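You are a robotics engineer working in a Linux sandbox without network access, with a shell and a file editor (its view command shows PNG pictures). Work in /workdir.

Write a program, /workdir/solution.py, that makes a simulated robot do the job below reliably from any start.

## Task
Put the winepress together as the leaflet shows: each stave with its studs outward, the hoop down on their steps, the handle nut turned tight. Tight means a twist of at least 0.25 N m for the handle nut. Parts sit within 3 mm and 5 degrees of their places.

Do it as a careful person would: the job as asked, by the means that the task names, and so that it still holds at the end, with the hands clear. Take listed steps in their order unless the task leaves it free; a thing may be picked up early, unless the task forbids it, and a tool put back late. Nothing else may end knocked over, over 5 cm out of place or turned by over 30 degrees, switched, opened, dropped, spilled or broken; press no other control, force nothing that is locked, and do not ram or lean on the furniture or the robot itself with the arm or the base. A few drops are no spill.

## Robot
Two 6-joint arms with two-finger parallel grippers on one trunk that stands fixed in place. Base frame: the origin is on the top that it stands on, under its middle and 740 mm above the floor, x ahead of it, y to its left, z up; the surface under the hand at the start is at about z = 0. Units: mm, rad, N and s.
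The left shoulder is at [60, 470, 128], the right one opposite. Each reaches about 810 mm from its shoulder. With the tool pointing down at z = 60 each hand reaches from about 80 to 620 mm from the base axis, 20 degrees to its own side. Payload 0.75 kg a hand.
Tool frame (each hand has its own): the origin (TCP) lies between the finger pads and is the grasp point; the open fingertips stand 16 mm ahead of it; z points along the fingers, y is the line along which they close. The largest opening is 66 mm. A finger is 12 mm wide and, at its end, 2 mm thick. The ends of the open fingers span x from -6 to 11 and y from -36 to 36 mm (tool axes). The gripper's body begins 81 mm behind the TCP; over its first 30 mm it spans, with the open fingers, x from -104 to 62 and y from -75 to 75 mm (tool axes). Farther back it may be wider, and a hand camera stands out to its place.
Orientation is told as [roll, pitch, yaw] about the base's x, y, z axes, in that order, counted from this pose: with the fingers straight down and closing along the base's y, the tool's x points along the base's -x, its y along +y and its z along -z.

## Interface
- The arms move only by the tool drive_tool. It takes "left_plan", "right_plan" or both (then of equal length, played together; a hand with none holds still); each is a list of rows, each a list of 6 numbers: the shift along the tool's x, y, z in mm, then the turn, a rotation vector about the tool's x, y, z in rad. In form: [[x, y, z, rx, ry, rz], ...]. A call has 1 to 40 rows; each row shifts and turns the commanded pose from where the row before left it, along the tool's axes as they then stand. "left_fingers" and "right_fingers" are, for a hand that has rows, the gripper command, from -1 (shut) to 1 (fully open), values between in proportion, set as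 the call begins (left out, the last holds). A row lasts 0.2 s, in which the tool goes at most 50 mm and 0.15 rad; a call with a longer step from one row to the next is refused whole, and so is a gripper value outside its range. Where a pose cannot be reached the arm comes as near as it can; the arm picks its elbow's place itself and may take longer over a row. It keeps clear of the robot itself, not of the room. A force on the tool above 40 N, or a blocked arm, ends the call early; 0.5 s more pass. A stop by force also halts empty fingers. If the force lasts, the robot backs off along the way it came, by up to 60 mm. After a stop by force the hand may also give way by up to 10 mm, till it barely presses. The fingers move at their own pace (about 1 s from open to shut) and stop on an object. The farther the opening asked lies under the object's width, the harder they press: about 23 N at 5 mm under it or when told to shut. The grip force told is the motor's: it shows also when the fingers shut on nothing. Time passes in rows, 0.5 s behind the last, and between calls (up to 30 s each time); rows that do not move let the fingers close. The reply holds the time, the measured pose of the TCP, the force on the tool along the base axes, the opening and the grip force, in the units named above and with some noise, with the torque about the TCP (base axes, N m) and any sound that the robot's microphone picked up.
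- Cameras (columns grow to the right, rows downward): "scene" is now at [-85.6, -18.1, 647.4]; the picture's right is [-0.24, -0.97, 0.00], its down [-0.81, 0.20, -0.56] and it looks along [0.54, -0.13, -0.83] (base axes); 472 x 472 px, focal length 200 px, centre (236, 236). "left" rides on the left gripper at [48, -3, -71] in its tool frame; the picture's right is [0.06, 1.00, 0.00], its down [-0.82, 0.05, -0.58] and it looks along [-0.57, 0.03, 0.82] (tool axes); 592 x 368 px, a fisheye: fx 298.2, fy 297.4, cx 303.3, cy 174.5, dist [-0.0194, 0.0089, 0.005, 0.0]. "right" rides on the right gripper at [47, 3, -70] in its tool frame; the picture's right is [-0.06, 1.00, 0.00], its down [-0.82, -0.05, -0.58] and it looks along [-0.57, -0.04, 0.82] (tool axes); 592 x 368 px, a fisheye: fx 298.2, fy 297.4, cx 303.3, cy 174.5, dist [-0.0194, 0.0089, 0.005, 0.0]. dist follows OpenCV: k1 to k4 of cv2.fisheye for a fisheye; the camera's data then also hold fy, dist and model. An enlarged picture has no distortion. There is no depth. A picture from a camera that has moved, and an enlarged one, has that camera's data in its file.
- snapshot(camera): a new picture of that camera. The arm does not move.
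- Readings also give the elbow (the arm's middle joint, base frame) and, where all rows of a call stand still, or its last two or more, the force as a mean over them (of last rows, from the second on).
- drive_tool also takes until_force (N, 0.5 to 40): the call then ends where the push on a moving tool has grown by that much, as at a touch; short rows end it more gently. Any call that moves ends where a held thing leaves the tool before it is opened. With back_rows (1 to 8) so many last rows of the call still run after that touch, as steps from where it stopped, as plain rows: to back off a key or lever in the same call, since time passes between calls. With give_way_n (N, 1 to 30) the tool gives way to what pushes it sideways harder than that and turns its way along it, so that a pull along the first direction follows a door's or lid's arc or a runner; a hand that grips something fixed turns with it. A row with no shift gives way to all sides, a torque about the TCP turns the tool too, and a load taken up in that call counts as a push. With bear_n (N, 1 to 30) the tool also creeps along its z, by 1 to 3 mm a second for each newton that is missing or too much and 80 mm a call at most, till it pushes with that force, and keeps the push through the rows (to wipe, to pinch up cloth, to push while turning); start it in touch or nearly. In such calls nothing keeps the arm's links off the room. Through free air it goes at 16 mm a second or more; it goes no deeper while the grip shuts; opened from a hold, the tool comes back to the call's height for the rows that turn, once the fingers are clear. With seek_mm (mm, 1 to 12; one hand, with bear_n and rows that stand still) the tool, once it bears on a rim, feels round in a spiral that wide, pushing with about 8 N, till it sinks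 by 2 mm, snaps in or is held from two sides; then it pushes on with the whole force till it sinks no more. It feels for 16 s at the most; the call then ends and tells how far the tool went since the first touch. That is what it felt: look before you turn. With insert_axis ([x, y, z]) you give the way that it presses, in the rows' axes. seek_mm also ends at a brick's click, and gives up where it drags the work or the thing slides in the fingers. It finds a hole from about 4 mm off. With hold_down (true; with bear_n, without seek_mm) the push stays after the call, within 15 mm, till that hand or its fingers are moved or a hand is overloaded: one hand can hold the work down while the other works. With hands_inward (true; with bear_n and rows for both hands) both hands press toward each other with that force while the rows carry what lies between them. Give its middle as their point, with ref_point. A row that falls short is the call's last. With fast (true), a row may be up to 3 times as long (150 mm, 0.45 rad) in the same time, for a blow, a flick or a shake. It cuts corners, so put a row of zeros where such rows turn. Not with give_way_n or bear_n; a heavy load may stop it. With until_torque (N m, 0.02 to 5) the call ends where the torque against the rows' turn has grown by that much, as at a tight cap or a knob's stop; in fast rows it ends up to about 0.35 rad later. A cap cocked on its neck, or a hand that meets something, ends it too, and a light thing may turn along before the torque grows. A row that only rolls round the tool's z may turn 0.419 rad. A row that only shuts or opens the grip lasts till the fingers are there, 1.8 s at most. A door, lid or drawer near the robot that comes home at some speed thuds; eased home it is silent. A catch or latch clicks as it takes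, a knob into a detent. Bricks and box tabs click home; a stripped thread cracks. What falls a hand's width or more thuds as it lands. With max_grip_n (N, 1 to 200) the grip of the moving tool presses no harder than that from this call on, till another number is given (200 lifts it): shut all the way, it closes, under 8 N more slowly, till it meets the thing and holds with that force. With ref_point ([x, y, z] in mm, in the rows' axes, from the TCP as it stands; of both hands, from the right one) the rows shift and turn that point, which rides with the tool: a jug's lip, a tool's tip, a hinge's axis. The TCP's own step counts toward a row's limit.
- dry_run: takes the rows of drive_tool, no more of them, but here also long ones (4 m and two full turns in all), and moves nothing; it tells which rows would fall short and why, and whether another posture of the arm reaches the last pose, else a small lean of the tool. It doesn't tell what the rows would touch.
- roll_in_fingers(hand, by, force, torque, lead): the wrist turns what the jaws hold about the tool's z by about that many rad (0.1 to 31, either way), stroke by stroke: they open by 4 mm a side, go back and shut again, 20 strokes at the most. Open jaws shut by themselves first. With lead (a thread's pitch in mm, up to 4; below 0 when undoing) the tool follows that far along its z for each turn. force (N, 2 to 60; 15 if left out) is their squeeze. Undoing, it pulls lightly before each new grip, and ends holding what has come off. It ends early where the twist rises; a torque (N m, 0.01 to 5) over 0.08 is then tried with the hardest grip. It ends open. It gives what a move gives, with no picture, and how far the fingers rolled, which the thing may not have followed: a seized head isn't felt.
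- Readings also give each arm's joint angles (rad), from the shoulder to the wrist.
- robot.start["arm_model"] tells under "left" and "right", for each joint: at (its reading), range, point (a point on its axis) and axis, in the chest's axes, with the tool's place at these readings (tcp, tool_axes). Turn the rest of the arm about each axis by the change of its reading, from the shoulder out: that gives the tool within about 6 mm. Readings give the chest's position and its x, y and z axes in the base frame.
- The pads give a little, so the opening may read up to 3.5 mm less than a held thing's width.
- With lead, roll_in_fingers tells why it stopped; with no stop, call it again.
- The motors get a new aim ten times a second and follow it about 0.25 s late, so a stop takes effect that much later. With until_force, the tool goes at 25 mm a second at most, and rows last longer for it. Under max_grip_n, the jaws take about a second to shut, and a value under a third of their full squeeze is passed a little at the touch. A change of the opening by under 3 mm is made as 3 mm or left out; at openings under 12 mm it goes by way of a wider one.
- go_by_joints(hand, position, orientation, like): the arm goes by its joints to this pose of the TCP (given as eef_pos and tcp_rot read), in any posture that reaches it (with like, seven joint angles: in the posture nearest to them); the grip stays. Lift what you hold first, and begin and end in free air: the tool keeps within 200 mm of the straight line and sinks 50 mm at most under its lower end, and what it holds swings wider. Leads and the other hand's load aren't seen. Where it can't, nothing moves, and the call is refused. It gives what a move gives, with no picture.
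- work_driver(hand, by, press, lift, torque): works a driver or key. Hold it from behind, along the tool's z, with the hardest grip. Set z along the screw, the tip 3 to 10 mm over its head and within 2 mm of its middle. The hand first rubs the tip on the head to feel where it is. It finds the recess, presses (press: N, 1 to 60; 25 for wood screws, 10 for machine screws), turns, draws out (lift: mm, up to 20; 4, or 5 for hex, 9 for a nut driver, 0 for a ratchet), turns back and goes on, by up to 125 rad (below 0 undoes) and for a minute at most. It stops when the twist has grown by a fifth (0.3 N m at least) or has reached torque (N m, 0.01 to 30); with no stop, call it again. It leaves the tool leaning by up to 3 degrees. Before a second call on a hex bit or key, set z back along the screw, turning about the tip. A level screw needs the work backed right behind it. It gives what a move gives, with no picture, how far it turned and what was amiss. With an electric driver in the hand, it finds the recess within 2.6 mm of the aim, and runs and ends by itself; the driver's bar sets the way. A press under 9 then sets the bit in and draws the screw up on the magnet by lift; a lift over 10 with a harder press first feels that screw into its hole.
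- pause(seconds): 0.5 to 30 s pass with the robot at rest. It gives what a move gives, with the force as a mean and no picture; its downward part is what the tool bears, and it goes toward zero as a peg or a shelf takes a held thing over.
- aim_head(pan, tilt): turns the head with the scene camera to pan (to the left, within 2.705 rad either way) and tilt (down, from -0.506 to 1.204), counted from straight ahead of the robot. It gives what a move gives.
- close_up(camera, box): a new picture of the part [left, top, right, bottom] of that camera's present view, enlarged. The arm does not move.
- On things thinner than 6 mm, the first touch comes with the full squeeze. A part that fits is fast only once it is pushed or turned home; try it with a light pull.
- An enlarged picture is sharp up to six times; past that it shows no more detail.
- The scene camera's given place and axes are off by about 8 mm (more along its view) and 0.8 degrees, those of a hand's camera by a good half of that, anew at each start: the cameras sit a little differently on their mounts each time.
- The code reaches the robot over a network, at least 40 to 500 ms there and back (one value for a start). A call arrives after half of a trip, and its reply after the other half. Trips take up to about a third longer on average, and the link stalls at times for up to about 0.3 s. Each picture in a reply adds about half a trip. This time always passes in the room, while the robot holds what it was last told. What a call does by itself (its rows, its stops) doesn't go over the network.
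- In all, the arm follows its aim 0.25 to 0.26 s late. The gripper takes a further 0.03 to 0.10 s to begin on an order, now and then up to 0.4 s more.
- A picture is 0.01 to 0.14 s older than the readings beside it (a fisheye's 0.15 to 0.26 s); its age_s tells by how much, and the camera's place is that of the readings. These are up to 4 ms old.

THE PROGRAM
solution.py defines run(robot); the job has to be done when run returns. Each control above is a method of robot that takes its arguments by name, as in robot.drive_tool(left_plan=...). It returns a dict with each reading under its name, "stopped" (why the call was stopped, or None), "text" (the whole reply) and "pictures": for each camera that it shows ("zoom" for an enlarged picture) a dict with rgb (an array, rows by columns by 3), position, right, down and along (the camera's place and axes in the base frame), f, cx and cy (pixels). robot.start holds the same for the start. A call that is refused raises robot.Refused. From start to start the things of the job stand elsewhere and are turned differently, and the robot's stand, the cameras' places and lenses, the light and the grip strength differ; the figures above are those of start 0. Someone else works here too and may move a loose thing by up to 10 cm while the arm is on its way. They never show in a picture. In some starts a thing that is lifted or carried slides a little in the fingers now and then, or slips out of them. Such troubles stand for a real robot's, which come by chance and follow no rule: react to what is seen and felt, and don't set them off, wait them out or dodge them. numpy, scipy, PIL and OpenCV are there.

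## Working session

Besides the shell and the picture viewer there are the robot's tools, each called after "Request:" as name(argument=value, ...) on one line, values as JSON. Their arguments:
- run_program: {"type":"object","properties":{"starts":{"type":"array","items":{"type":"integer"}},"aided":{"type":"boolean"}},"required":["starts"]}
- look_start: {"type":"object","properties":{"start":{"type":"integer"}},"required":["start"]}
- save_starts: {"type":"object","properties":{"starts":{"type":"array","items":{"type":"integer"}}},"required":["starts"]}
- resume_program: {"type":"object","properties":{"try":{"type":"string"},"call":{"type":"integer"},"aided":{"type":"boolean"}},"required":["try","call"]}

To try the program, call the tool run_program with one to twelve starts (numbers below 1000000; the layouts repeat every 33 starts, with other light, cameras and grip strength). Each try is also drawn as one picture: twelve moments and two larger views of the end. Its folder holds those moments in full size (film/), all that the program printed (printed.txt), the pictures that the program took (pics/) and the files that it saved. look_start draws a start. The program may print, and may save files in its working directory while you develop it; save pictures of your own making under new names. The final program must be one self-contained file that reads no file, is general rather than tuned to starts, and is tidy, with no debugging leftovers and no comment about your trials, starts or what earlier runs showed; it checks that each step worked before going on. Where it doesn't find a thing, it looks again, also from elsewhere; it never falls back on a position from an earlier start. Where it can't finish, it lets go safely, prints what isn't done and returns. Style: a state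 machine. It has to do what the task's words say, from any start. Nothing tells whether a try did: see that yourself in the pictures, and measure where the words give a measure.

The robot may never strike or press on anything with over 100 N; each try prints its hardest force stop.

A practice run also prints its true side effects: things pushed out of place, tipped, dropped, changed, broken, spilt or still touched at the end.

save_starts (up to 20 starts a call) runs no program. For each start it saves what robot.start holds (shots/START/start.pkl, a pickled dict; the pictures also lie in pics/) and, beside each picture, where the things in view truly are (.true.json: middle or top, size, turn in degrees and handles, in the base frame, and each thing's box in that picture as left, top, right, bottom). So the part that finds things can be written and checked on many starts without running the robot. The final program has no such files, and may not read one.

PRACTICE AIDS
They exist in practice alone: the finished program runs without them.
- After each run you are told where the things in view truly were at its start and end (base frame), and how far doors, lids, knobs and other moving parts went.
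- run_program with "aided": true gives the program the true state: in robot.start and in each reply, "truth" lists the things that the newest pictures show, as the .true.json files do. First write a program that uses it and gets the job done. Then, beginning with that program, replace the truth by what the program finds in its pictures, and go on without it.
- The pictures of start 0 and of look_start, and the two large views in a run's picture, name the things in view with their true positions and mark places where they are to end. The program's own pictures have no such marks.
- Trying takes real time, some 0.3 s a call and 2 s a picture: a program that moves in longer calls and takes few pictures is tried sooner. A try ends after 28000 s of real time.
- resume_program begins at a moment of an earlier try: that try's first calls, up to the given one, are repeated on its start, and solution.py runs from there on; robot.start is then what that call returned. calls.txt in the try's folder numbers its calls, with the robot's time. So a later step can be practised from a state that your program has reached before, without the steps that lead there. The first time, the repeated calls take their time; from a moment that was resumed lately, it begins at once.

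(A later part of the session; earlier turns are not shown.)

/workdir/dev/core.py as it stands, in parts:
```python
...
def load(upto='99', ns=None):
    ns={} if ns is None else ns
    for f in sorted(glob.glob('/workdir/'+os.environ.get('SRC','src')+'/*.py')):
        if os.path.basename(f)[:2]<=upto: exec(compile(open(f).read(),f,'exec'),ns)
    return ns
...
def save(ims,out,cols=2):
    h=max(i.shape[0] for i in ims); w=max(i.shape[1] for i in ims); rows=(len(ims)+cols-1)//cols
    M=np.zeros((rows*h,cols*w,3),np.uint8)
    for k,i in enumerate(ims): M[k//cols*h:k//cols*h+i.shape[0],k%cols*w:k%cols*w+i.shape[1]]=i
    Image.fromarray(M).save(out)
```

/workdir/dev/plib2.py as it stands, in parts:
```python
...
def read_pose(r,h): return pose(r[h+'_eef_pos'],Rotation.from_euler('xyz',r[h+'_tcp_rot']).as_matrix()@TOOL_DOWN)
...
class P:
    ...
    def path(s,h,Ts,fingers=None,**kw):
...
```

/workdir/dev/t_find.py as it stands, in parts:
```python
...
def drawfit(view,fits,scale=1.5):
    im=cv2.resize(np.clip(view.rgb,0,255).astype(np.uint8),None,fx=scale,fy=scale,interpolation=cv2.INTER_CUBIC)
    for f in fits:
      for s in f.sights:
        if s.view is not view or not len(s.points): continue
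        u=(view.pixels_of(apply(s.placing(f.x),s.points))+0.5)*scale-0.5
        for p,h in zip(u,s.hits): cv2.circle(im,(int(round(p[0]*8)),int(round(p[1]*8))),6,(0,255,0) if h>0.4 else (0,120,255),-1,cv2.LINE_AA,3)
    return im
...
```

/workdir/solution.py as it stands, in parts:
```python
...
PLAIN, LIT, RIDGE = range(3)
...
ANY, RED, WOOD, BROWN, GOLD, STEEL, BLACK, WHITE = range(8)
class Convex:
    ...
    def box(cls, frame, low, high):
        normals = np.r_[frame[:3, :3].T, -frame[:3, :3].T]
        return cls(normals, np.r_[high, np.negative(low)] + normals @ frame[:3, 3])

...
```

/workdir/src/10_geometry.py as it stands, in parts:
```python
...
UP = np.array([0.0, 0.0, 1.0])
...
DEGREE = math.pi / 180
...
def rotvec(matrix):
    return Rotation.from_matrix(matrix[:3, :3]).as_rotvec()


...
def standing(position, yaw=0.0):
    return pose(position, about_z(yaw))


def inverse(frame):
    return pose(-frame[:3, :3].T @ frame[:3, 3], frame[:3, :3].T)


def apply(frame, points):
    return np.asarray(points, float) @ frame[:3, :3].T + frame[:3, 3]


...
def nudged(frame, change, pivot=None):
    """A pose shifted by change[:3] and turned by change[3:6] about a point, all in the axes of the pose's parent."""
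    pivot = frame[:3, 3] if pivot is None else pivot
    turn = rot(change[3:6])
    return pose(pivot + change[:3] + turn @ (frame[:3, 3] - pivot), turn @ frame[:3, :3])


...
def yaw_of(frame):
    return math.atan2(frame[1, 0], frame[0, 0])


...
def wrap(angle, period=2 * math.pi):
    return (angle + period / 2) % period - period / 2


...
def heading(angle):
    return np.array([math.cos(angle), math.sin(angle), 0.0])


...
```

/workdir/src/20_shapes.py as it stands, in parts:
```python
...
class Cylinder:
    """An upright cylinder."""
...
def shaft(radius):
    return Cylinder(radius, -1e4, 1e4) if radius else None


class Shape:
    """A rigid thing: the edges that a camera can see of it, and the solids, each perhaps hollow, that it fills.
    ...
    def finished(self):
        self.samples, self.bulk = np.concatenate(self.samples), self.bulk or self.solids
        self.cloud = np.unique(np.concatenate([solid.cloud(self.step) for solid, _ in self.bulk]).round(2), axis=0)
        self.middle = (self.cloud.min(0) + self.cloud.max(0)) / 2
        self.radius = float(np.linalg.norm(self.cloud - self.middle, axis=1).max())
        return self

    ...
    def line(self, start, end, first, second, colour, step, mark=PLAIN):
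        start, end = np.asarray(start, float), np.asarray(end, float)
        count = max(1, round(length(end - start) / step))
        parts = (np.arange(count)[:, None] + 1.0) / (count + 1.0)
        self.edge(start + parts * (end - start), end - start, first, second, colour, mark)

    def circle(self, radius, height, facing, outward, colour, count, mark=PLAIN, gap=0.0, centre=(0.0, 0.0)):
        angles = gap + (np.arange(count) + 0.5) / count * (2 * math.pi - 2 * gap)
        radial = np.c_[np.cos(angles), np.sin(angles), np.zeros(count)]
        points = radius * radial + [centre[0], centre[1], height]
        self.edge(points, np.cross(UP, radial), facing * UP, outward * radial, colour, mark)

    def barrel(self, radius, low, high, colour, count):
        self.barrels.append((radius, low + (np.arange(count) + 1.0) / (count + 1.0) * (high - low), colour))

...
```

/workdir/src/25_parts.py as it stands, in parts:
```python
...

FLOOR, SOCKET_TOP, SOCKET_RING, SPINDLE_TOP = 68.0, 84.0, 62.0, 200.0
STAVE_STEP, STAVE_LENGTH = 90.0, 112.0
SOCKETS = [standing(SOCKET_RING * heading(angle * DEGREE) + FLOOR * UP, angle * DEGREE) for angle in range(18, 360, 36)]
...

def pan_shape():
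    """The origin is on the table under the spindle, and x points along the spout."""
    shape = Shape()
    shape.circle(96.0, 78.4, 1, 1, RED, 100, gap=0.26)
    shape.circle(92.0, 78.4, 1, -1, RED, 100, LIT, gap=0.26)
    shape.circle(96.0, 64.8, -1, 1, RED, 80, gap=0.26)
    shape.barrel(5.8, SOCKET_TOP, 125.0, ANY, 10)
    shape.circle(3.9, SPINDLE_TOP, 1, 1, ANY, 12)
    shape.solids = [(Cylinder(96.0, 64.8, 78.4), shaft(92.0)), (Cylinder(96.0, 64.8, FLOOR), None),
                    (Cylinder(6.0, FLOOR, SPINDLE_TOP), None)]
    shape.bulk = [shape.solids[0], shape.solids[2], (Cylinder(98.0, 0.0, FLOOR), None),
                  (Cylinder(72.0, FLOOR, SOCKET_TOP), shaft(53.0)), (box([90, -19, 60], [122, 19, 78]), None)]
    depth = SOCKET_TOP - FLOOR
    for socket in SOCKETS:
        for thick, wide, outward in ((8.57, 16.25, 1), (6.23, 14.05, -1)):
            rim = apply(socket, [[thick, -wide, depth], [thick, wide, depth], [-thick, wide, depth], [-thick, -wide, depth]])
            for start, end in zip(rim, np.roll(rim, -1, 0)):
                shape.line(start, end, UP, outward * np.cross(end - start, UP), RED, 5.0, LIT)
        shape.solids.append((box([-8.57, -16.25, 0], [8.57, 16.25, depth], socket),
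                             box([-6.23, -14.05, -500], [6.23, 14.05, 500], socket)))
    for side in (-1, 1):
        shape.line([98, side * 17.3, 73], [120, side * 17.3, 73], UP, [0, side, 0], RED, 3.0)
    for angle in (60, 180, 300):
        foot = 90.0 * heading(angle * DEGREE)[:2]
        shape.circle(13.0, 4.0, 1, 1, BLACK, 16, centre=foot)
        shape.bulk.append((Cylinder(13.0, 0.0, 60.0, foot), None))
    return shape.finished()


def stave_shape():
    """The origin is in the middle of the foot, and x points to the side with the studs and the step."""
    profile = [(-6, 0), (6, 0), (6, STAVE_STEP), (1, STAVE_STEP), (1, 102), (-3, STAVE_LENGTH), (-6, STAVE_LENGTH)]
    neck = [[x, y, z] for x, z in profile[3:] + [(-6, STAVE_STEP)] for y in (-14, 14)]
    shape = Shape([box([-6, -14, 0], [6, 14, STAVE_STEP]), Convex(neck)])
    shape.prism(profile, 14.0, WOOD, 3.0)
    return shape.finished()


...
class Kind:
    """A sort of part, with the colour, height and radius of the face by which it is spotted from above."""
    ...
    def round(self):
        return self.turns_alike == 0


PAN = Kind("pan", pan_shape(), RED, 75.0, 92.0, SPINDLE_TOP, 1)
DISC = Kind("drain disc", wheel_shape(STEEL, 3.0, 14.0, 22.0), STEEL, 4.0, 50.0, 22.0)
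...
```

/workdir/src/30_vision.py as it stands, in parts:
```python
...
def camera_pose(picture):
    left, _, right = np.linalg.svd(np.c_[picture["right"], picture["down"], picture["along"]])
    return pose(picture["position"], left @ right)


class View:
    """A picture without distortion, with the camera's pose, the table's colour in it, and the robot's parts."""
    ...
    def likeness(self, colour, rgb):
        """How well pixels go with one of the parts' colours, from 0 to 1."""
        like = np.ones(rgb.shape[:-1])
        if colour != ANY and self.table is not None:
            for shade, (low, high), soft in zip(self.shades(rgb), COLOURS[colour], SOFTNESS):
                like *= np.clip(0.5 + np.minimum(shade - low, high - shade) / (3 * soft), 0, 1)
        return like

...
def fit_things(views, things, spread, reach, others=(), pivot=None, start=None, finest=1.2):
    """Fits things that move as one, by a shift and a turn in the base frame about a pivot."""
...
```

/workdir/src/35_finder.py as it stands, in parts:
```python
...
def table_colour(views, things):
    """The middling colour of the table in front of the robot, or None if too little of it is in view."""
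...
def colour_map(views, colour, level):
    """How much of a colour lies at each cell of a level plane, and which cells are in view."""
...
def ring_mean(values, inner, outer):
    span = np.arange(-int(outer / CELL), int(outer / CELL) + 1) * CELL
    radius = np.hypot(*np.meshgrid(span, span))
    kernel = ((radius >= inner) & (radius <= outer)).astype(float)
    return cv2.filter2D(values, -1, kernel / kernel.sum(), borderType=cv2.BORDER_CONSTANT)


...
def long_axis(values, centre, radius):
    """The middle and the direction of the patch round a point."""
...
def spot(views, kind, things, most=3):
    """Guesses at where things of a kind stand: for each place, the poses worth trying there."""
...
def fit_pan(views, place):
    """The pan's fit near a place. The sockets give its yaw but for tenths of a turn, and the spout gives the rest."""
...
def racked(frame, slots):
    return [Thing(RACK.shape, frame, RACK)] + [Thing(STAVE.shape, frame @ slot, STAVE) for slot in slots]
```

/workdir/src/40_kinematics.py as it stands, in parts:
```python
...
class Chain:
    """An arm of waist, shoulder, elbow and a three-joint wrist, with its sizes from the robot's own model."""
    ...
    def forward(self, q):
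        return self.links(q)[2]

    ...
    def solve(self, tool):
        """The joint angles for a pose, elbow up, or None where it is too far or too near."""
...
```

View /workdir/start0/pics/000_scene.png

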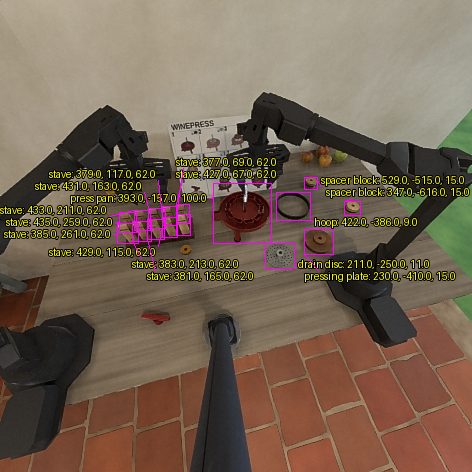

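```bash
cd /workdir; cat dev/mont.py; python dev/mont.py tmp/m.png 2 1.2 runs/010_start0/pics/009_zoom.png runs/010_start0/pics/010_zoom.png runs/010_start0/pics/008_zoom.png runs/010_start0/pics/006_zoom.png; cat dev/a9c.py | head -80; cat dev/c6.py
```

```text
import sys
from PIL import Image, ImageDraw
def mont(files,out,cols=3,scale=1.0,label=True):
    ims=[Image.open(f).convert('RGB') for f in files]
    w=max(i.width for i in ims); h=max(i.height for i in ims)
    w=int(w*scale);h=int(h*scale)
    rows=(len(ims)+cols-1)//cols
    M=Image.new('RGB',(w*cols,h*rows))
    for k,i in enumerate(ims):
        i=i.resize((int(i.width*scale),int(i.height*scale)),Image.LANCZOS)
        if label: ImageDraw.Draw(i).text((3,3),'/'.join(files[k].split('/')[-3:]),fill=(255,255,0))
        M.paste(i,((k%cols)*w,(k//cols)*h))
    M.save(out)
if __name__=='__main__':
    mont(sys.argv[4:],sys.argv[1],int(sys.argv[2]),float(sys.argv[3]))
exec(open('/workdir/dev/a9b.py').read().split("for s,(st")[0])
for s,(st,log,Pn) in out.items():
    chs={h:Chain(st['arm_model'][h],np.array(st['chest position'])) for h in('left','right')}
    E=[e for e in log if e['kind']=='pic' and e.get('sup',0)>0.75 and e['h']!='scene']
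    for e in E:
        h=e['h']; e['R']=read_pose(e['read'],h)
    M={h:inverse(read_pose(st,h))@camera_pose(st['pictures'][h]) for h in chs}
    for e in E:
        h=e['h']; e['q']=chs[h].solve(e['cam']@inverse(M[h])); e['q0']=chs[h].solve(e['R']); e['qc']=chs[h].solve(e['cmd'])
    def model(p,e):
        o=p[3+12*(e['h']=='right'):][:12]
        return o,Pn@pose([p[0],p[1],0],rot_z(p[2]/100)),M[e['h']]@pose(o[6:9],rot(o[9:12]/100))
    def res(p):
        r=[p[:3]/[2,2,1],p[3:]/np.tile([5]*6+[4,4,4,.8,.8,.8],2)]
        for e in E:
            o,Pq,m=model(p,e)
            d=inverse(chs[e['h']].forward(e['q']+o[:6]/100)@m)@Pq@inverse(e['T'])
            r.append(np.r_[d[:3,3],np.degrees(rotvec(d))]/[1,1,1,.2,.2,.2]*(1 if e['tag']=='big' else .3))
        return np.concatenate(r)
    p=least_squares(res,np.zeros(27),loss='soft_l1').x
    print(s,p)
    for e in E:
        if e['h']!='left': continue
        o,Pq,m=model(p,e); qt=chs['left'].solve(Pq@inverse(e['T'])@inverse(m))-o[:6]/100
        if s==2 or e['tag'] in('j0','j3'): print(e['tag'],'true-read',((qt-e['q'])*1000).round(0),' read-cmd',((e['q']-e['qc'])*1000).round(0),'settle',((e['q']-e['q0'])*1000).round(0),round(e['pic'].get('age_s',-1),2))
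import sys,time; sys.path.insert(0,'/workdir/dev')
from core import *
globals().update(load('40'))
np.set_printoptions(precision=2,suppress=True,linewidth=170)
exec(open('/workdir/dev/plib2.py').read())
st,log,Pn=pickle.load(open('tmp/a9.pkl','rb'))[20]
_,raw=pickle.load(open('runs/009_start20/log.pkl','rb'))
G=dict(rim_o=96,rim_i=92,rim_t=78.4,pan_b=64.8,ring=61.9,so_w=16.25,so_t=8.57,si_w=14.05,si_t=6.23,so_z=84,sp_r=5.8,sp_t=3.9,top=200,spout_w=17.3,spout_z=73,leg=90,foot=13,foot_z=4)
def pan(G):
    s=Shape(); s.circle(G['rim_o'],G['rim_t'],1,1,RED,100,gap=.26); s.circle(G['rim_i'],G['rim_t'],1,-1,RED,100,LIT,gap=.26); s.circle(G['rim_o'],G['pan_b'],-1,1,RED,80,gap=.26)
    s.barrel(G['sp_r'],84,125,ANY,10); s.circle(G['sp_t'],G['top'],1,1,ANY,12)
    s.solids=[(Cylinder(G['rim_o'],G['pan_b'],G['rim_t']),shaft(G['rim_i'])),(Cylinder(G['rim_o'],G['pan_b'],G['pan_b']+3),None),(Cylinder(6,68,G['top']),None)]
    for k in range(10):
        F=standing(G['ring']*heading((18+36*k)*DEGREE),(18+36*k)*DEGREE); z=G['so_z']
        for t,w,o in((G['so_t'],G['so_w'],1),(G['si_t'],G['si_w'],-1)):
            r=apply(F,[[t,-w,z],[t,w,z],[-t,w,z],[-t,-w,z]])
            for i,(a,b) in enumerate(zip(r,np.roll(r,-1,0))): s.line(a,b,UP,o*np.cross(b-a,UP),RED,length(b-a)/(6,3)[i%2],LIT)
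        if G.get('sol',1): s.solids.append((box([-G['so_t'],-G['so_w'],68],[G['so_t'],G['so_w'],z],F),box([-G['si_t'],-G['si_w'],-500],[G['si_t'],G['si_w'],500],F)))
    for sg in(-1,1): s.line([100,sg*G['spout_w'],G['spout_z']],[120,sg*G['spout_w'],G['spout_z']],UP,[0,sg,0],RED,3)
    for a in(60,180,300): s.circle(G['foot'],G['foot_z'],1,1,BLACK,16,centre=G['leg']*heading(a*DEGREE)[:2])
    s.samples=np.concatenate(s.samples); return s
chs={h:Chain(st['arm_model'][h],np.array([0,0,128.])) for h in('left','right')}
M={h:inverse(read_pose(st,h))@camera_pose(st['pictures'][h]) for h in chs}
FX={'left':np.array([0.02,-6.36,3.29]),'right':np.array([-2.51,1.28,0.43])}
E=[(e,View(r['pic'],np.eye(4))) for e,r in zip(log,raw) if e['kind']=='pic' and e['tag']=='big']
Ts=[e['T'] for e,v in E]; names=list(G); n=len(names)
p=np.r_[[G[k] for k in names],np.zeros(27),np.zeros(6*len(E))]; first=True
def T_of(p,i):
    e=E[i][0]; h=e['h']; o=p[n+3+12*(h=='right'):][:12]; q=chs[h].solve(e['cam']@inverse(M[h]))
    C=chs[h].forward(q+o[:6]/100+p[n+27+6*i:][:6]/1000)@nudged(M[h],np.r_[FX[h]+o[6:9],o[9:]/100])
    return inverse(C)@Pn@standing([p[n],p[n+1],0],p[n+2]/100)
for r in range(4):
    sh=pan(G); Ms=[]
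    for i,(e,v) in enumerate(E):
        T=Ts[i] if r==0 else T_of(p,i); s=Sight(v,sh,lambda x:T); s.search(None,2.0)
        near=s.worth*np.exp(-.5*(s.found/(2.5 if r<2 else 1.2))**2); k=near.argmax(1); ok=near.max(1)>.25
        allp=sh.edges_from(inverse(T)[:3,3])[0]; idx=np.array([np.abs(allp-q).sum(1).argmin() for q in s.points])
        Ms.append((idx[ok],(s.pixels+s.normals*s.found[np.arange(len(k)),k][:,None])[ok],s.normals[ok]))
    def res(p):
        g=dict(zip(names,p[:n])); g['sol']=0; sh=pan(g); o=[(p[:n]-[G[k] for k in names])*.05,p[n:n+3]/[2,2,1],p[n+3:n+27]/np.tile([5]*6+[.5,.5,.5,.6,.6,.6],2),p[n+27:]/.5]
        for i,((e,v),m) in enumerate(zip(E,Ms)):
            T=T_of(p,i); o.append(((v.project(apply(T,sh.edges_from(inverse(T)[:3,3])[0][m[0]]))-m[1])*m[2]).sum(1))
        return np.concatenate(o)
    o=least_squares(res,p,loss='soft_l1' if r<2 else 'cauchy',f_scale=1 if r<2 else .7,max_nfev=7,x_scale='jac'); p=o.x; G=dict(zip(names,p[:n]))
    print({k:round(float(v),2) for k,v in G.items()},np.median(np.abs(o.fun)).round(2)); print(p[n:n+27],p[n+27:].std().round(2))
```

View /workdir/tmp/m.png

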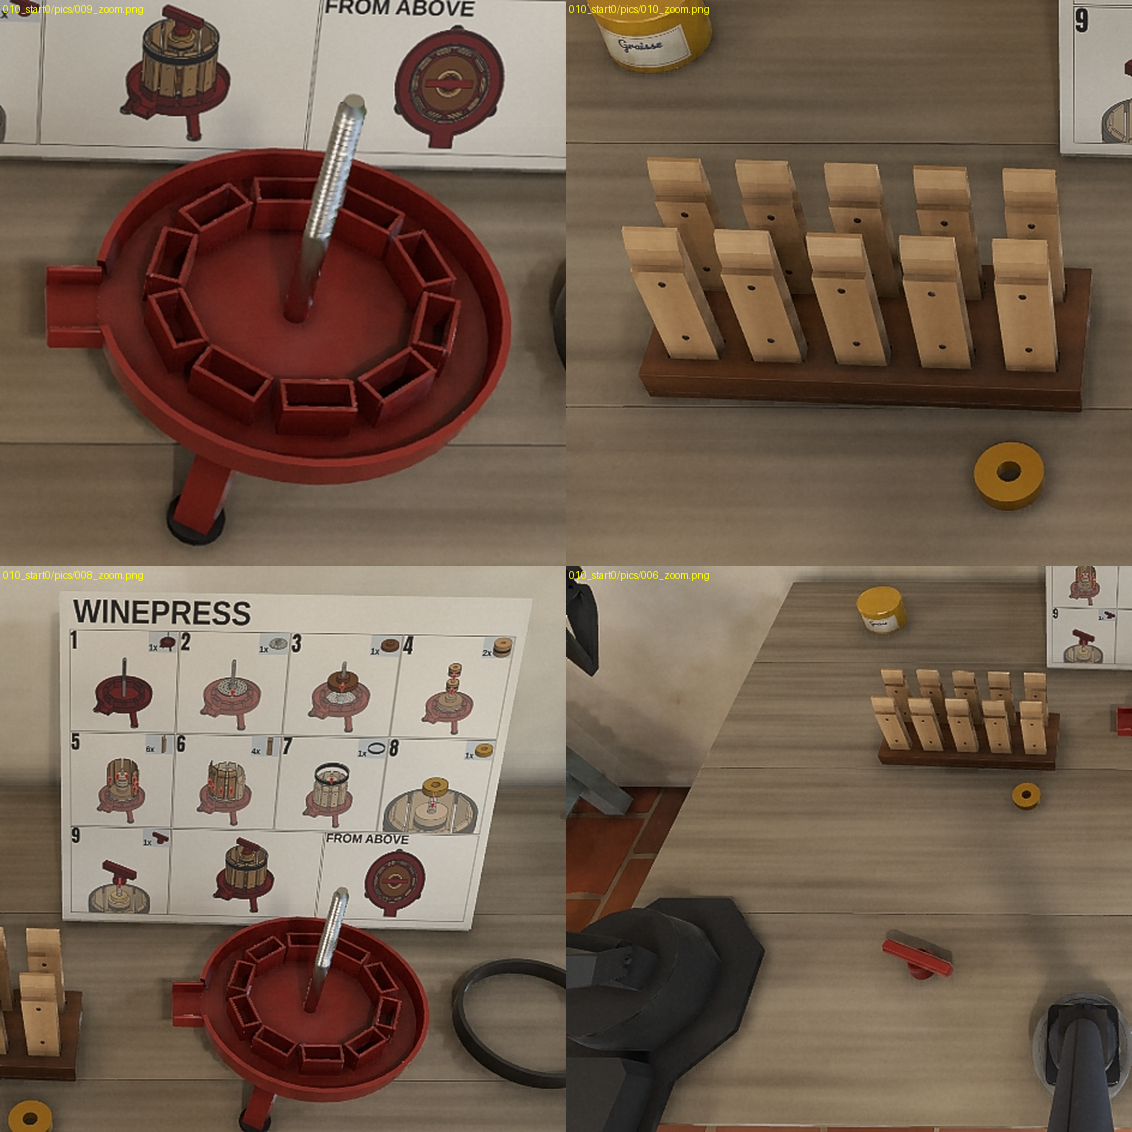

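```bash
cd /workdir; cat > dev/c7.py <<'EOF'
import sys,time; sys.path.insert(0,'/workdir/dev')
from core import *
globals().update(load('40'))
np.set_printoptions(precision=2,suppress=True,linewidth=170)
exec(open('/workdir/dev/plib2.py').read())
out=pickle.load(open('tmp/a9.pkl','rb'))
for s,(st,log,Pn) in out.items():
    chs={h:Chain(st['arm_model'][h],np.array([0,0,128.])) for h in('left','right')}
    E=[e for e in log if e['kind']=='pic' and e.get('sup',0)>0.75 and e['h']!='scene' and e['tag']=='big']
    M={h:inverse(read_pose(st,h))@camera_pose(st['pictures'][h]) for h in chs}
    for e in E: e['q']=chs[e['h']].solve(e['cam']@inverse(M[e['h']]))
    FX={'left':np.array([0.02,-6.36,3.29]),'right':np.array([-2.51,1.28,0.43])}
    for usef in ((0,1) if s==20 else (0,)):
      def res(p):
        r=[p[:3]/[2,2,1]]
        for k,h in enumerate(chs):
            o=p[5+12*k:][:12]; r+=[o[:6]/5,(o[6:9]-usef*FX[h])/(0.4 if usef else 4),o[9:]/.8]
        for e in E:
            o=p[5+12*(e['h']=='right'):][:12]; C=inverse(e['T']).copy(); p0=np.array([0,0,80.])
            C[:3,3]=p0+[0,0,p[4]]+(1+p[3]/100)*(C[:3,3]-p0)
            d=inverse(chs[e['h']].forward(e['q']+o[:6]/100)@nudged(M[e['h']],np.r_[o[6:9],o[9:]/100]))@Pn@standing([p[0],p[1],0],p[2]/100)@C
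            r.append(np.r_[d[:3,3],np.degrees(rotvec(d))]/[.4,.4,.4,.06,.06,.06])
        return np.concatenate(r)
      o=least_squares(res,np.zeros(29)); o=least_squares(res,o.x,loss='soft_l1'); sd=np.sqrt(np.diag(np.linalg.inv(o.jac.T@o.jac)))
      print(s,len(E),usef,'pan',o.x[:5],sd[:5],'rms',np.sqrt((o.fun**2).mean()).round(2)); print(o.x[5:17],o.x[17:])
EOF
python dev/c7.py
```

```text
2 18 0 pan [ 4.71  1.28  0.79  3.3  -7.34] [0.88 0.48 0.18 0.64 1.19] rms 3.93
[ 0.06  0.65 -0.85 -1.36  3.06  0.32 -0.77  0.63  0.1  -0.14 -0.29 -0.02] [ 1.62  1.09  0.25 -5.23  2.39 -7.92  2.95 -0.5   1.13  0.33 -0.25 -0.1 ]
20 19 0 pan [-0.73  2.13 -0.8   2.19 -2.03] [0.59 0.41 0.14 0.27 0.85] rms 0.51
[ 0.81  0.35 -0.72  0.2  -1.62  3.67  0.26 -6.65  3.16  0.48 -0.36 -0.01] [ 0.75  0.89 -0.41 -4.33  1.05 -8.69 -2.23  1.45  0.64  0.45 -0.32 -0.14]
20 19 1 pan [-0.83  2.05 -0.79  2.1  -1.8 ] [0.56 0.39 0.13 0.18 0.63] rms 0.49
[ 0.78  0.34 -0.75  0.2  -1.59  3.83  0.17 -6.53  3.24  0.48 -0.36  0.17] [ 0.74  0.92 -0.43 -4.33  1.03 -8.64 -2.44  1.34  0.54  0.44 -0.32 -0.21]
```

```bash
cd /workdir; python - <<'EOF'
import pickle,numpy as np
st,raw=pickle.load(open('runs/009_start20/log.pkl','rb'))
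print({k:(v if k not in('pictures','text','arm_model','truth') else '...') for k,v in st.items()})
seen=set()
for e in raw:
    if e['kind']=='pic' and (e['h'],e['tag']) not in seen:
        seen.add((e['h'],e['tag'])); p=e['pic']; print(e['h'],e['tag'],p['rgb'].shape,{k:v for k,v in p.items() if k in('f','cx','cy','age_s')})
st,raw=pickle.load(open('runs/010_start0/log.pkl','rb'))
print(raw[2]['truth'][:3]); print([t['name'] for t in raw[2]['truth']])
EOF
cat dev/c5.py | head -60; cat dev/p5.py
```

```text
{'stopped': None, 'text': '...', 'clock': 0.0, 'left_eef_pos': [274.6, 224.1, 329.6], 'left_tcp_rot': [0.012, 0.009, -0.002], 'left_contact_force': [-0.6, 0.8, -0.8], 'left_wrist_torque': [0.0, -0.01, -0.01], 'left_opening': 66.0, 'left_grasp_force': 0.1, 'left_joint angles': [0.853, -0.044, 0.0, 1.279, 0.0, 1.923, 0.852], 'left_elbow': [90.0, 435.1, 430.1], 'right_eef_pos': [300.7, -469.4, 325.1], 'right_tcp_rot': [0.002, 0.012, 0.0], 'right_contact_force': [0.9, 0.6, -0.4], 'right_wrist_torque': [-0.01, 0.05, -0.02], 'right_opening': 66.0, 'right_grasp_force': 0.1, 'right_joint angles': [0.002, -0.333, 0.0, 1.587, 0.002, 1.901, 0.002], 'right_elbow': [17.9, -469.8, 430.9], 'chest position': [-0.1, -0.1, 128.0], 'chest axes': [[1.0, 0.0, 0.0], [0.0, 1.0, 0.0], [0.0, 0.0, 1.0]], 'head pan, tilt': [0.003, 0.972], 'truth': '...', 'pictures': '...', 'arm_model': '...'}
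scene pan (472, 472, 3) {'f': 1156.6, 'cx': 287.7, 'cy': 167.4, 'age_s': 0.039}
left big (592, 592, 3) {'f': 522.5, 'cx': 308.2, 'cy': 425.7, 'age_s': 0.174}
left j0 (592, 592, 3) {'f': 437.6, 'cx': 227.6, 'cy': 373.3, 'age_s': 0.185}
left j1 (592, 592, 3) {'f': 400.3, 'cx': 315.1, 'cy': 331.8, 'age_s': 0.155}
left j2 (592, 592, 3) {'f': 433.0, 'cx': 316.5, 'cy': 344.8, 'age_s': 0.169}
left j3 (592, 592, 3) {'f': 439.3, 'cx': 245.4, 'cy': 377.1, 'age_s': 0.182}
left j4 (592, 592, 3) {'f': 461.4, 'cx': 313.1, 'cy': 349.8, 'age_s': 0.179}
left j5 (592, 592, 3) {'f': 439.3, 'cx': 320.4, 'cy': 375.4, 'age_s': 0.164}
scene hand (472, 472, 3) {'f': 1014.6, 'cx': 685.6, 'cy': 350.1, 'age_s': 0.025}
right big (592, 592, 3) {'f': 509.9, 'cx': 281.8, 'cy': 418.0, 'age_s': 0.207}
scene nut (472, 472, 3) {'f': 2755.7, 'cx': 1515.9, 'cy': -671.7, 'age_s': 0.029}
left nut (592, 592, 3) {'f': 667.5, 'cx': 294.5, 'cy': 525.1, 'age_s': 0.164}
[{'name': 'press pan', 'centre': [393.0, -157.0, 100.0], 'size': [195.0, 226.0, 200.0], 'yaw': 179.0, 'tilt': 0, 'foot_top_z': [0.0, 200.0]}, {'name': 'stave', 'centre': [435.0, 259.0, 62.0], 'size': [28.0, 12.0, 112.0], 'yaw': -92.0, 'tilt': 0, 'foot_top_z': [6.0, 118.0]}, {'name': 'stave', 'centre': [433.0, 211.0, 62.0], 'size': [28.0, 12.0, 112.0], 'yaw': -92.0, 'tilt': 0, 'foot_top_z': [6.0, 118.0]}]
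['press pan', 'stave', 'stave', 'stave', 'stave', 'stave', 'stave', 'stave', 'stave', 'stave', 'stave', 'hoop', 'drain disc', 'pressing plate', 'spacer block', 'spacer block']
exec(open('/workdir/dev/calib.py').read())
ns=load('40'); globals().update(ns)
np.set_printoptions(precision=1,suppress=True,linewidth=170)
G.update(rim_o=96,rim_i=92,rim_t=78.4,pan_b=64.8,floor=67,ring=61.9,so_w=16.25,so_t=8.57,si_w=14.05,si_t=6.23,so_z=84,sp_r=5.8,sp_t=3.9,spout_w=17.3,leg=90)
def corr(log):
    e=[e for e in log if e.get('tag')=='pan'][0]; t=[t for t in log[2]['truth'] if t['name']=='press pan'][0] if log[2].get('truth') else None
    a=np.radians(t['yaw']-90); Pn=pose(np.r_[t['centre'][:2],0]-8*heading(a),rot_z(a)); v=View(e['pic']); T0=inverse(v.camera)@Pn; sh=pan_shape(G)
    sg=Sight(v,sh,lambda x:nudged(T0,x,np.zeros(3))); f=Fit([sg],[8,8,8,.015,.015,.015],22); T,sg,f=fit1(v,sh,sg.placing(f.x),3.0); print('sup',sg.support)
    return Pn@inverse(T)@inverse(v.camera)
def ray(v,K,u):
    C=K@v.camera; return C[:3,3],C[:3,:3]@v.rays(np.array(u,float))[0]
def on(v,K,u,z):
    o,d=ray(v,K,u); return o+d*(z-o[2])/d[2]
for d,c in (('010_start16',[(27,73),(420,54),(407,322),(69,346)]),('010_start0',[(49,21),(445,27),(393,303),(53,295)])):
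    st,log=pickle.load(open(f'runs/{d}/log.pkl','rb')); K=corr(log); v=View([e for e in log if e.get('tag')=='leaflet'][0]['pic'])
    BL,BR=on(v,K,c[3],0),on(v,K,c[2],0); w=unit(BL-BR); out=[]
    for u,B in ((c[0],BL),(c[1],BR)):
        o,r=ray(v,K,u); out.append(o+r*((B-o)@w)/(r@w))
    print(BL,BR,length(BL-BR),out[0]-BL,out[1]-BR)
v=View([e for e in log if e.get('tag')=='rack'][0]['pic'])
S=np.array([t['centre'] for t in log[2]['truth'] if t['name']=='stave']).mean(0)*[1,1,0]; F=inverse(pose(S,rot_z(np.radians(-92-90))))
for u,z in (((61,309),22),((430,322),22),((439,224),22),((62,329),0),((428,342),0)): print('rack',apply(F,on(v,K,u,z)))
for u in ((154,240),(100,282),(232,243),(238,286)):
    o,r=ray(v,K,u); o=apply(F,o); r=F[:3,:3]@r; print('stud',o+r*(31-o[0])/r[0])
v=View([e for e in log if e.get('tag')=='half'][0]['pic'])
for u in ((165,320),(137,277),(70,277),(150,370),(0,300)): print('base',on(v,K,u,18))
for u in ((385,385),(430,355),(430,432)): print('pole',on(v,K,u,10))
for u in ((190,14),(100,190),(20,400),(200,466)): print('table',on(v,K,u,0))
print('jar',on(v,K,(263,28),60))
v=View([e for e in log if e.get('tag')=='half'][1]['pic'])
for u in ((322,30),(366,45),(410,38),(363,18)): print('apple',on(v,K,u,35))
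print(K@v.camera)
for e in log:
    if e.get('tag')=='wide': print(e['pic']['position'],st['pictures']['scene']['position'])
def run(robot):
    t0=time.time()
    a=P(robot); rng=np.random.default_rng(0)
    t=[t for t in robot.start['truth'] if t['name']=='press pan'][0]
    c=np.r_[t['centre'][:2],0]-8*heading(np.radians(t['yaw']-90))
    park={'left':tool_at([250,450,330]),'right':tool_at([250,-450,330])}
    for h in park: a.go(h,park[h])
    a.zoom('scene',c+[0,0,100],130,'pan')
    for h in ('left','right'):
        ch=a.ch[h]; d=c-ch.shoulder; b=np.degrees(np.arctan2(d[1],d[0]))
        a.go(h,tool_at(c-100*heading(np.radians(b))+[0,0,300],b,20))
        for dy,lean,back,z in [(0,0,40,250),(60,0,40,250),(120,0,40,250),(160,0,40,250),(90,20,40,250),(0,30,80,240),(-60,25,70,240),(-120,0,40,250),(-60,0,40,250),(0,10,100,300),(0,15,70,200),(0,35,150,150),(0,15,70,200)]:
            if a.go(h,tool_at(c-back*heading(np.radians(b+dy))+[0,0,z],b+dy,lean)): a.zoom(h,c+[0,0,90],110,'big')
        q0=ch.solve(a.cmd[h])
        if h=='left':
          for j in range(6):
            for dq in (0.05,0.03,0.015,0,-0.05,-0.02,0.0):
                q=q0.copy(); q[j]+=dq*(1 if j<3 else 1.5); a.go(h,ch.forward(q)); a.zoom(h,c+[0,0,90],110,f'j{j}')
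        for k in range(25):
            a.go(h,ch.forward(q0+rng.normal(size=6)*0.025))
        a.go(h,tool_at(c-100*heading(np.radians(b))+[0,0,300],b,20))
        if h=='left':
            for k,(yy,ll) in enumerate(((0,60),(90,0))):
                a.go(h,tool_at([200,150,300],yy-90 if k==0 else 0,ll if k==0 else 45),fingers=1); a.zoom('scene',read_pose(a.r,h)[:3,3]-50*a.cmd[h][:3,2],110,'hand')
        a.go(h,park[h])
    p=robot.snapshot(camera='scene')['pictures']['scene']; im=p['rgb'].astype(float); v=View(p)
    m=(im[...,0]>1.9*im[...,1])&(im[...,0]>50)
    n,lab,st,ce=cv2.connectedComponentsWithStats(m.astype(np.uint8))
    for k in range(1,n):
        d=v.camera[:3,:3]@v.rays(ce[k])[0]; X=v.camera[:3,3]+d*(30-v.camera[2,3])/d[2]
        if 20<st[k,4]<300 and length((X-c)[:2])>150 and X[0]>20 and X[0]<600 and X[1]>0:
            print('nut',X); a.zoom('scene',X,60,'nut'); ch=a.ch['left']; d=X-ch.shoulder; b=np.degrees(np.arctan2(d[1],d[0]))
            for dy,lean,back,z in [(0,0,0,130),(-40,25,60,130),(40,25,60,130)]:
                a.go('left',tool_at(X-back*heading(np.radians(b+dy))+[0,0,200],b+dy,lean))
                if a.go('left',tool_at(X-back*heading(np.radians(b+dy))+[0,0,z-30],b+dy,lean)): a.zoom('left',X,65,'nut')
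            break
    a.done(); print(time.time()-t0,t0)
```

```bash
cd /workdir; python - <<'EOF'
import re
s=open('src/25_parts.py').read()
a=s.index('def pan_shape():'); b=s.index('def stave_shape():')
s=s[:a]+'''def pan_shape():
    """The origin is on the table under the spindle, and x points along the spout."""
    shape = Shape()
    shape.circle(97.8, 76.3, 1, 1, RED, 100, gap=0.26)
    shape.circle(93.7, 76.3, 1, -1, RED, 100, LIT, gap=0.26)
    shape.circle(97.8, 62.4, -1, 1, RED, 80, gap=0.26)
    shape.barrel(5.9, SOCKET_TOP, 125.0, ANY, 10)
    shape.circle(4.0, SPINDLE_TOP, 1, 1, ANY, 12)
    shape.solids = [(Cylinder(97.8, 62.4, 76.3), shaft(93.7)), (Cylinder(97.8, 62.4, FLOOR), None),
                    (Cylinder(6.0, FLOOR, SPINDLE_TOP), None)]
    shape.bulk = [shape.solids[0], shape.solids[2], (Cylinder(98.0, 0.0, FLOOR), None),
                  (Cylinder(73.0, FLOOR, SOCKET_TOP), shaft(54.0)), (box([90, -19, 60], [124, 19, 77]), None)]
    depth = SOCKET_TOP - FLOOR
    for socket in SOCKETS:
        for thick, wide, outward in ((8.73, 16.55, 1), (6.35, 14.32, -1)):
            rim = apply(socket, [[thick, -wide, depth], [thick, wide, depth], [-thick, wide, depth], [-thick, -wide, depth]])
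            for start, end in zip(rim, np.roll(rim, -1, 0)):
                shape.line(start, end, UP, outward * np.cross(end - start, UP), RED, 5.0, LIT)
        shape.solids.append((box([-8.73, -16.55, 0], [8.73, 16.55, depth], socket),
                             box([-6.35, -14.32, -500], [6.35, 14.32, 500], socket)))
    for side in (-1, 1):
        shape.line([100, side * 17.6, 71], [122, side * 17.6, 71], UP, [0, side, 0], RED, 3.0)
    for angle in (60, 180, 300):
        foot = 91.5 * heading(angle * DEGREE)[:2]
        shape.circle(13.0, 3.0, 1, 1, BLACK, 16, centre=foot)
        shape.bulk.append((Cylinder(13.0, 0.0, 60.0, foot), None))
    return shape.finished()


'''+s[b:]
s=s.replace('FLOOR, SOCKET_TOP, SOCKET_RING, SPINDLE_TOP = 68.0, 84.0, 62.0, 200.0','FLOOR, SOCKET_TOP, SOCKET_RING, SPINDLE_TOP = 66.0, 82.0, 63.1, 200.0')
s=s.replace('Kind("pan", pan_shape(), RED, 75.0, 92.0','Kind("pan", pan_shape(), RED, 73.0, 94.0')
open('src/25_parts.py','w').write(s)
EOF
python dev/t_find.py 2>&1 | grep -v "hoop\|plate\|disc\|spacer\|washer\|nut" ; grep -h -i "short\|commanded" runs/*/printed.txt | head -8
```

```text
load 0.47536468505859375
0.92 [1.2 0.3 0.5 0.2 0.3 0.2 0.2 0.2 0.3 0.2]
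0 pan [ 4.6 -3.9 -0.9 -0.2  0.2 -0.3] 0.3
  leaflet (array([ 549.5, -149.5,    9.2]), 0.05) 0.7
1.0
0.87 [1.3 0.6 0.5 0.2 0.3 0.8 0.3 0.3 0.5 0.8]
4 pan [ -4.1   7.1 -11.7   0.4   0.6  -0.4] 0.3
  leaflet (array([504.5,  48.7,   8.5]), 0.01) 0.7
  rack 0.32 [-11.2   8.    6.7] 163.7 2.5
3.5
0.9 [1.2 0.2 0.3 0.3 0.  0.3 0.6 0.2 0.6 0.3]
8 pan [20.1 -8.8 -1.6 -0.4 -0.9  0.1] 0.3
  leaflet (array([575.8, 128.9,   2.1]), 0.07) 0.7
1.0
0.87 [1.3 0.6 0.5 0.3 0.3 0.5 0.3 0.3 0.5 0.6]
10 pan [-5.6 -3.8 10.5 -0.1  0.4 -0.5] 0.3
  leaflet (array([548.9,  55.7,   3.1]), -0.04) 0.6
  rack 0.66 [ 0.9  2.3 -7. ] -179.3 2.2
2.9
0.86 [1.  0.3 0.3 0.3 0.3 0.2 0.3 0.3 0.3 0.3]
16 pan [ -0.6   5.8 -14.    0.    0.4   1.3] 0.2
  leaflet (array([520.8, -15.1,   2.4]), 0.08) 0.6
  rack 0.74 [ 2.4  1.9 -8.1] -179.9 2.3
3.1
0.87 [1.5 0.3 0.5 0.  0.3 0.5 0.2 0.3 0.3 0.5]
19 pan [ 4.4  8.1  2.9 -0.2 -0.4  0.7] 0.2
  leaflet (array([ 564.4, -206.6,    2. ]), 0.12) 0.6
  rack 0.71 [ 1.4  2.2 -7.6] -179.4 2.3
3.2
0.9 [1.5 0.5 0.3 0.3 0.  0.5 0.3 0.2 0.5 0.6]
25 pan [-0.5  3.1  9.7 -0.1 -0.3  0.5] 0.2
  leaflet (array([552.9, 243.9,   2.1]), -0.01) 0.6
  rack 0.69 [-0.3 -3.3  2.5] -1.0 2.2
2.8
0.9 [1.3 0.8 0.5 0.2 0.2 0.6 0.3 0.2 0.5 0.8]
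29 pan [ 6.7 -5.  -6.7 -0.3  0.2  0.2] 0.2
  leaflet (array([522.3, 100.1,   2.1]), -0.01) 0.5
0.7
{'stopped': None, 'text': 'right hand would fall short: row 1 (row 1: joint 5 at its end (1 is at the shoulder); short by 260.0 mm and 0.0 rad; no clear posture reaches the last pose from here)', 'right hand would fall short': 'row 1 (row 1: joint 5 at its end (1 is at the shoulder); short by 260.0 mm and 0.0 rad; no clear posture reaches the last pose from here)', 'pictures': {}}
go [240.17037087  -2.29409523 200.        ] t=18.1 p=[227.7, 22.7, 189.8] rot=[0.011, 0.019, -1.534] F=[-3.6, 11.1, -5.6] T=[-0.3, 0.03, -0.03] o=0.0 g=15.8 q=[1.218, 0.438, 0.0, 1.084, -0.016, 1.637, -0.318] st=stopped in row 4 (left hand): the held thing left the tool; the commanded pose is now the measured one
```

```bash
cd /workdir; cat > dev/t_rack.py <<'EOF'
exec(open('/workdir/dev/t_find.py').read().split("if __name__")[0])
ims=[]
for s in (0,4,8,10,16,19,25,29):
    st,log=pickle.load(open(f'runs/010_start{s}/log.pkl','rb')); T=log[2]['truth']
    V=[View(e['pic'],camera_pose(e['pic'])) for e in log if e.get('tag')=='half']
    tb=table_colour(V,[])
    R=[View(e['pic'],camera_pose(e['pic']),tb) for e in log if e.get('tag') in('rack',)]
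    for v in V: v.table=tb
    PV=[View(e['pic'],camera_pose(e['pic']),tb) for e in log if e.get('tag')=='pan']; f=fit_pan(PV,spot(V,PAN,[],1)[0][0][:3,3]); pan=f.pose; t=[t for t in T if t['name']=='press pan'][0]
    a=np.radians(t['yaw']-90); Pn=standing(np.r_[t['centre'][:2],0]-8.6*heading(a),a)
    K=Pn@inverse(pan)
    for v in V+R: v.camera=K@v.camera
    S=[t for t in T if t['name']=='stave']; F=standing(np.mean([t['centre'] for t in S],0)*[1,1,0],np.radians(S[0]['yaw']-90))
    val=colour_map(V,WOOD,70)[0]; sc=ring_mean(val,0,90)-ring_mean(val,98,112); m,y=long_axis(val,F[:3,3],190)
    fs=[fit_things(R,racked(F@standing([0,0,0],k*np.pi),SLOTS),(10,10,6,.01,.01,.05),6) for k in (0,1)]
    print(s,len(S),round(sc.max(),2),m-F[:3,3],round(np.degrees(wrap(y-yaw_of(F)-np.pi/2,np.pi))),[(round(f.support,2),f.x*[1,1,1,57,57,57]) for f in fs])
    if s in(0,4,8): ims+=[drawfit(R[0],fs[:1],1.0),(R[0].likeness(WOOD,cv2.GaussianBlur(R[0].rgb,(0,0),1))[...,None]*[255,255,255]).astype(np.uint8)]
save(ims[::2]+ims[1::2],'tmp/m.png',3)
EOF
python dev/t_rack.py
```

```text
load 0.29168200492858887
0 10 0.51 [6.6 4.  0. ] -7 [(0.66, array([ 1.3, -1.1, -0.1,  0.1, -0.1, -0.4])), (0.57, array([ 2. , -0.7, -4.8,  0.7, -1.3, -0.3]))]
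4 10 0.57 [10.2  9.8  0. ] -8 [(0.67, array([ 0.4,  0.9,  0.8,  0.1, -0.1,  0.4])), (0.52, array([ 2.2,  1.9, -5.8,  0.7, -1.2,  0.5]))]
8 10 0.5 [6.  9.9 0. ] -5 [(0.72, array([-0.7,  1.3,  0.6,  0.1, -0.2, -0.1])), (0.59, array([-0.1,  2. , -3.9,  1.1, -1.1, -0. ]))]
10 10 0.5 [8.2 7.2 0. ] -6 [(0.68, array([-0.1,  0.6,  0.4, -0. , -0.1,  0.3])), (0.59, array([ 1.4,  1.2, -7.4,  0.1, -0.8,  0.5]))]
16 10 0.49 [5.9 5.6 0. ] -2 [(0.71, array([ 1.1, -0.4,  0.2, -0. , -0. , -0.5])), (0.65, array([ 2.3,  0.7, -7.4,  0.7, -0.7, -0.3]))]
19 10 0.53 [7.8 9.7 0. ] -4 [(0.66, array([ 0.4,  0.9,  0.6,  0.1, -0.1,  0.2])), (0.62, array([ 2.5,  2. , -7.2,  0.7, -1.2,  0.4]))]
25 10 0.47 [11.  13.7  0. ] 0 [(0.74, array([ 3. ,  0.2,  0.2,  0.1, -0.2, -0.6])), (0.55, array([ 3.6,  0.7, -4.2,  0.9, -1. , -0.6]))]
29 10 0.53 [10.9  7.9  0. ] -7 [(0.72, array([ 4.3,  0. , -0. ,  0. , -0.1, -0.5])), (0.56, array([ 5.9,  1. , -6.4,  0.7, -1.2, -0.3]))]
```

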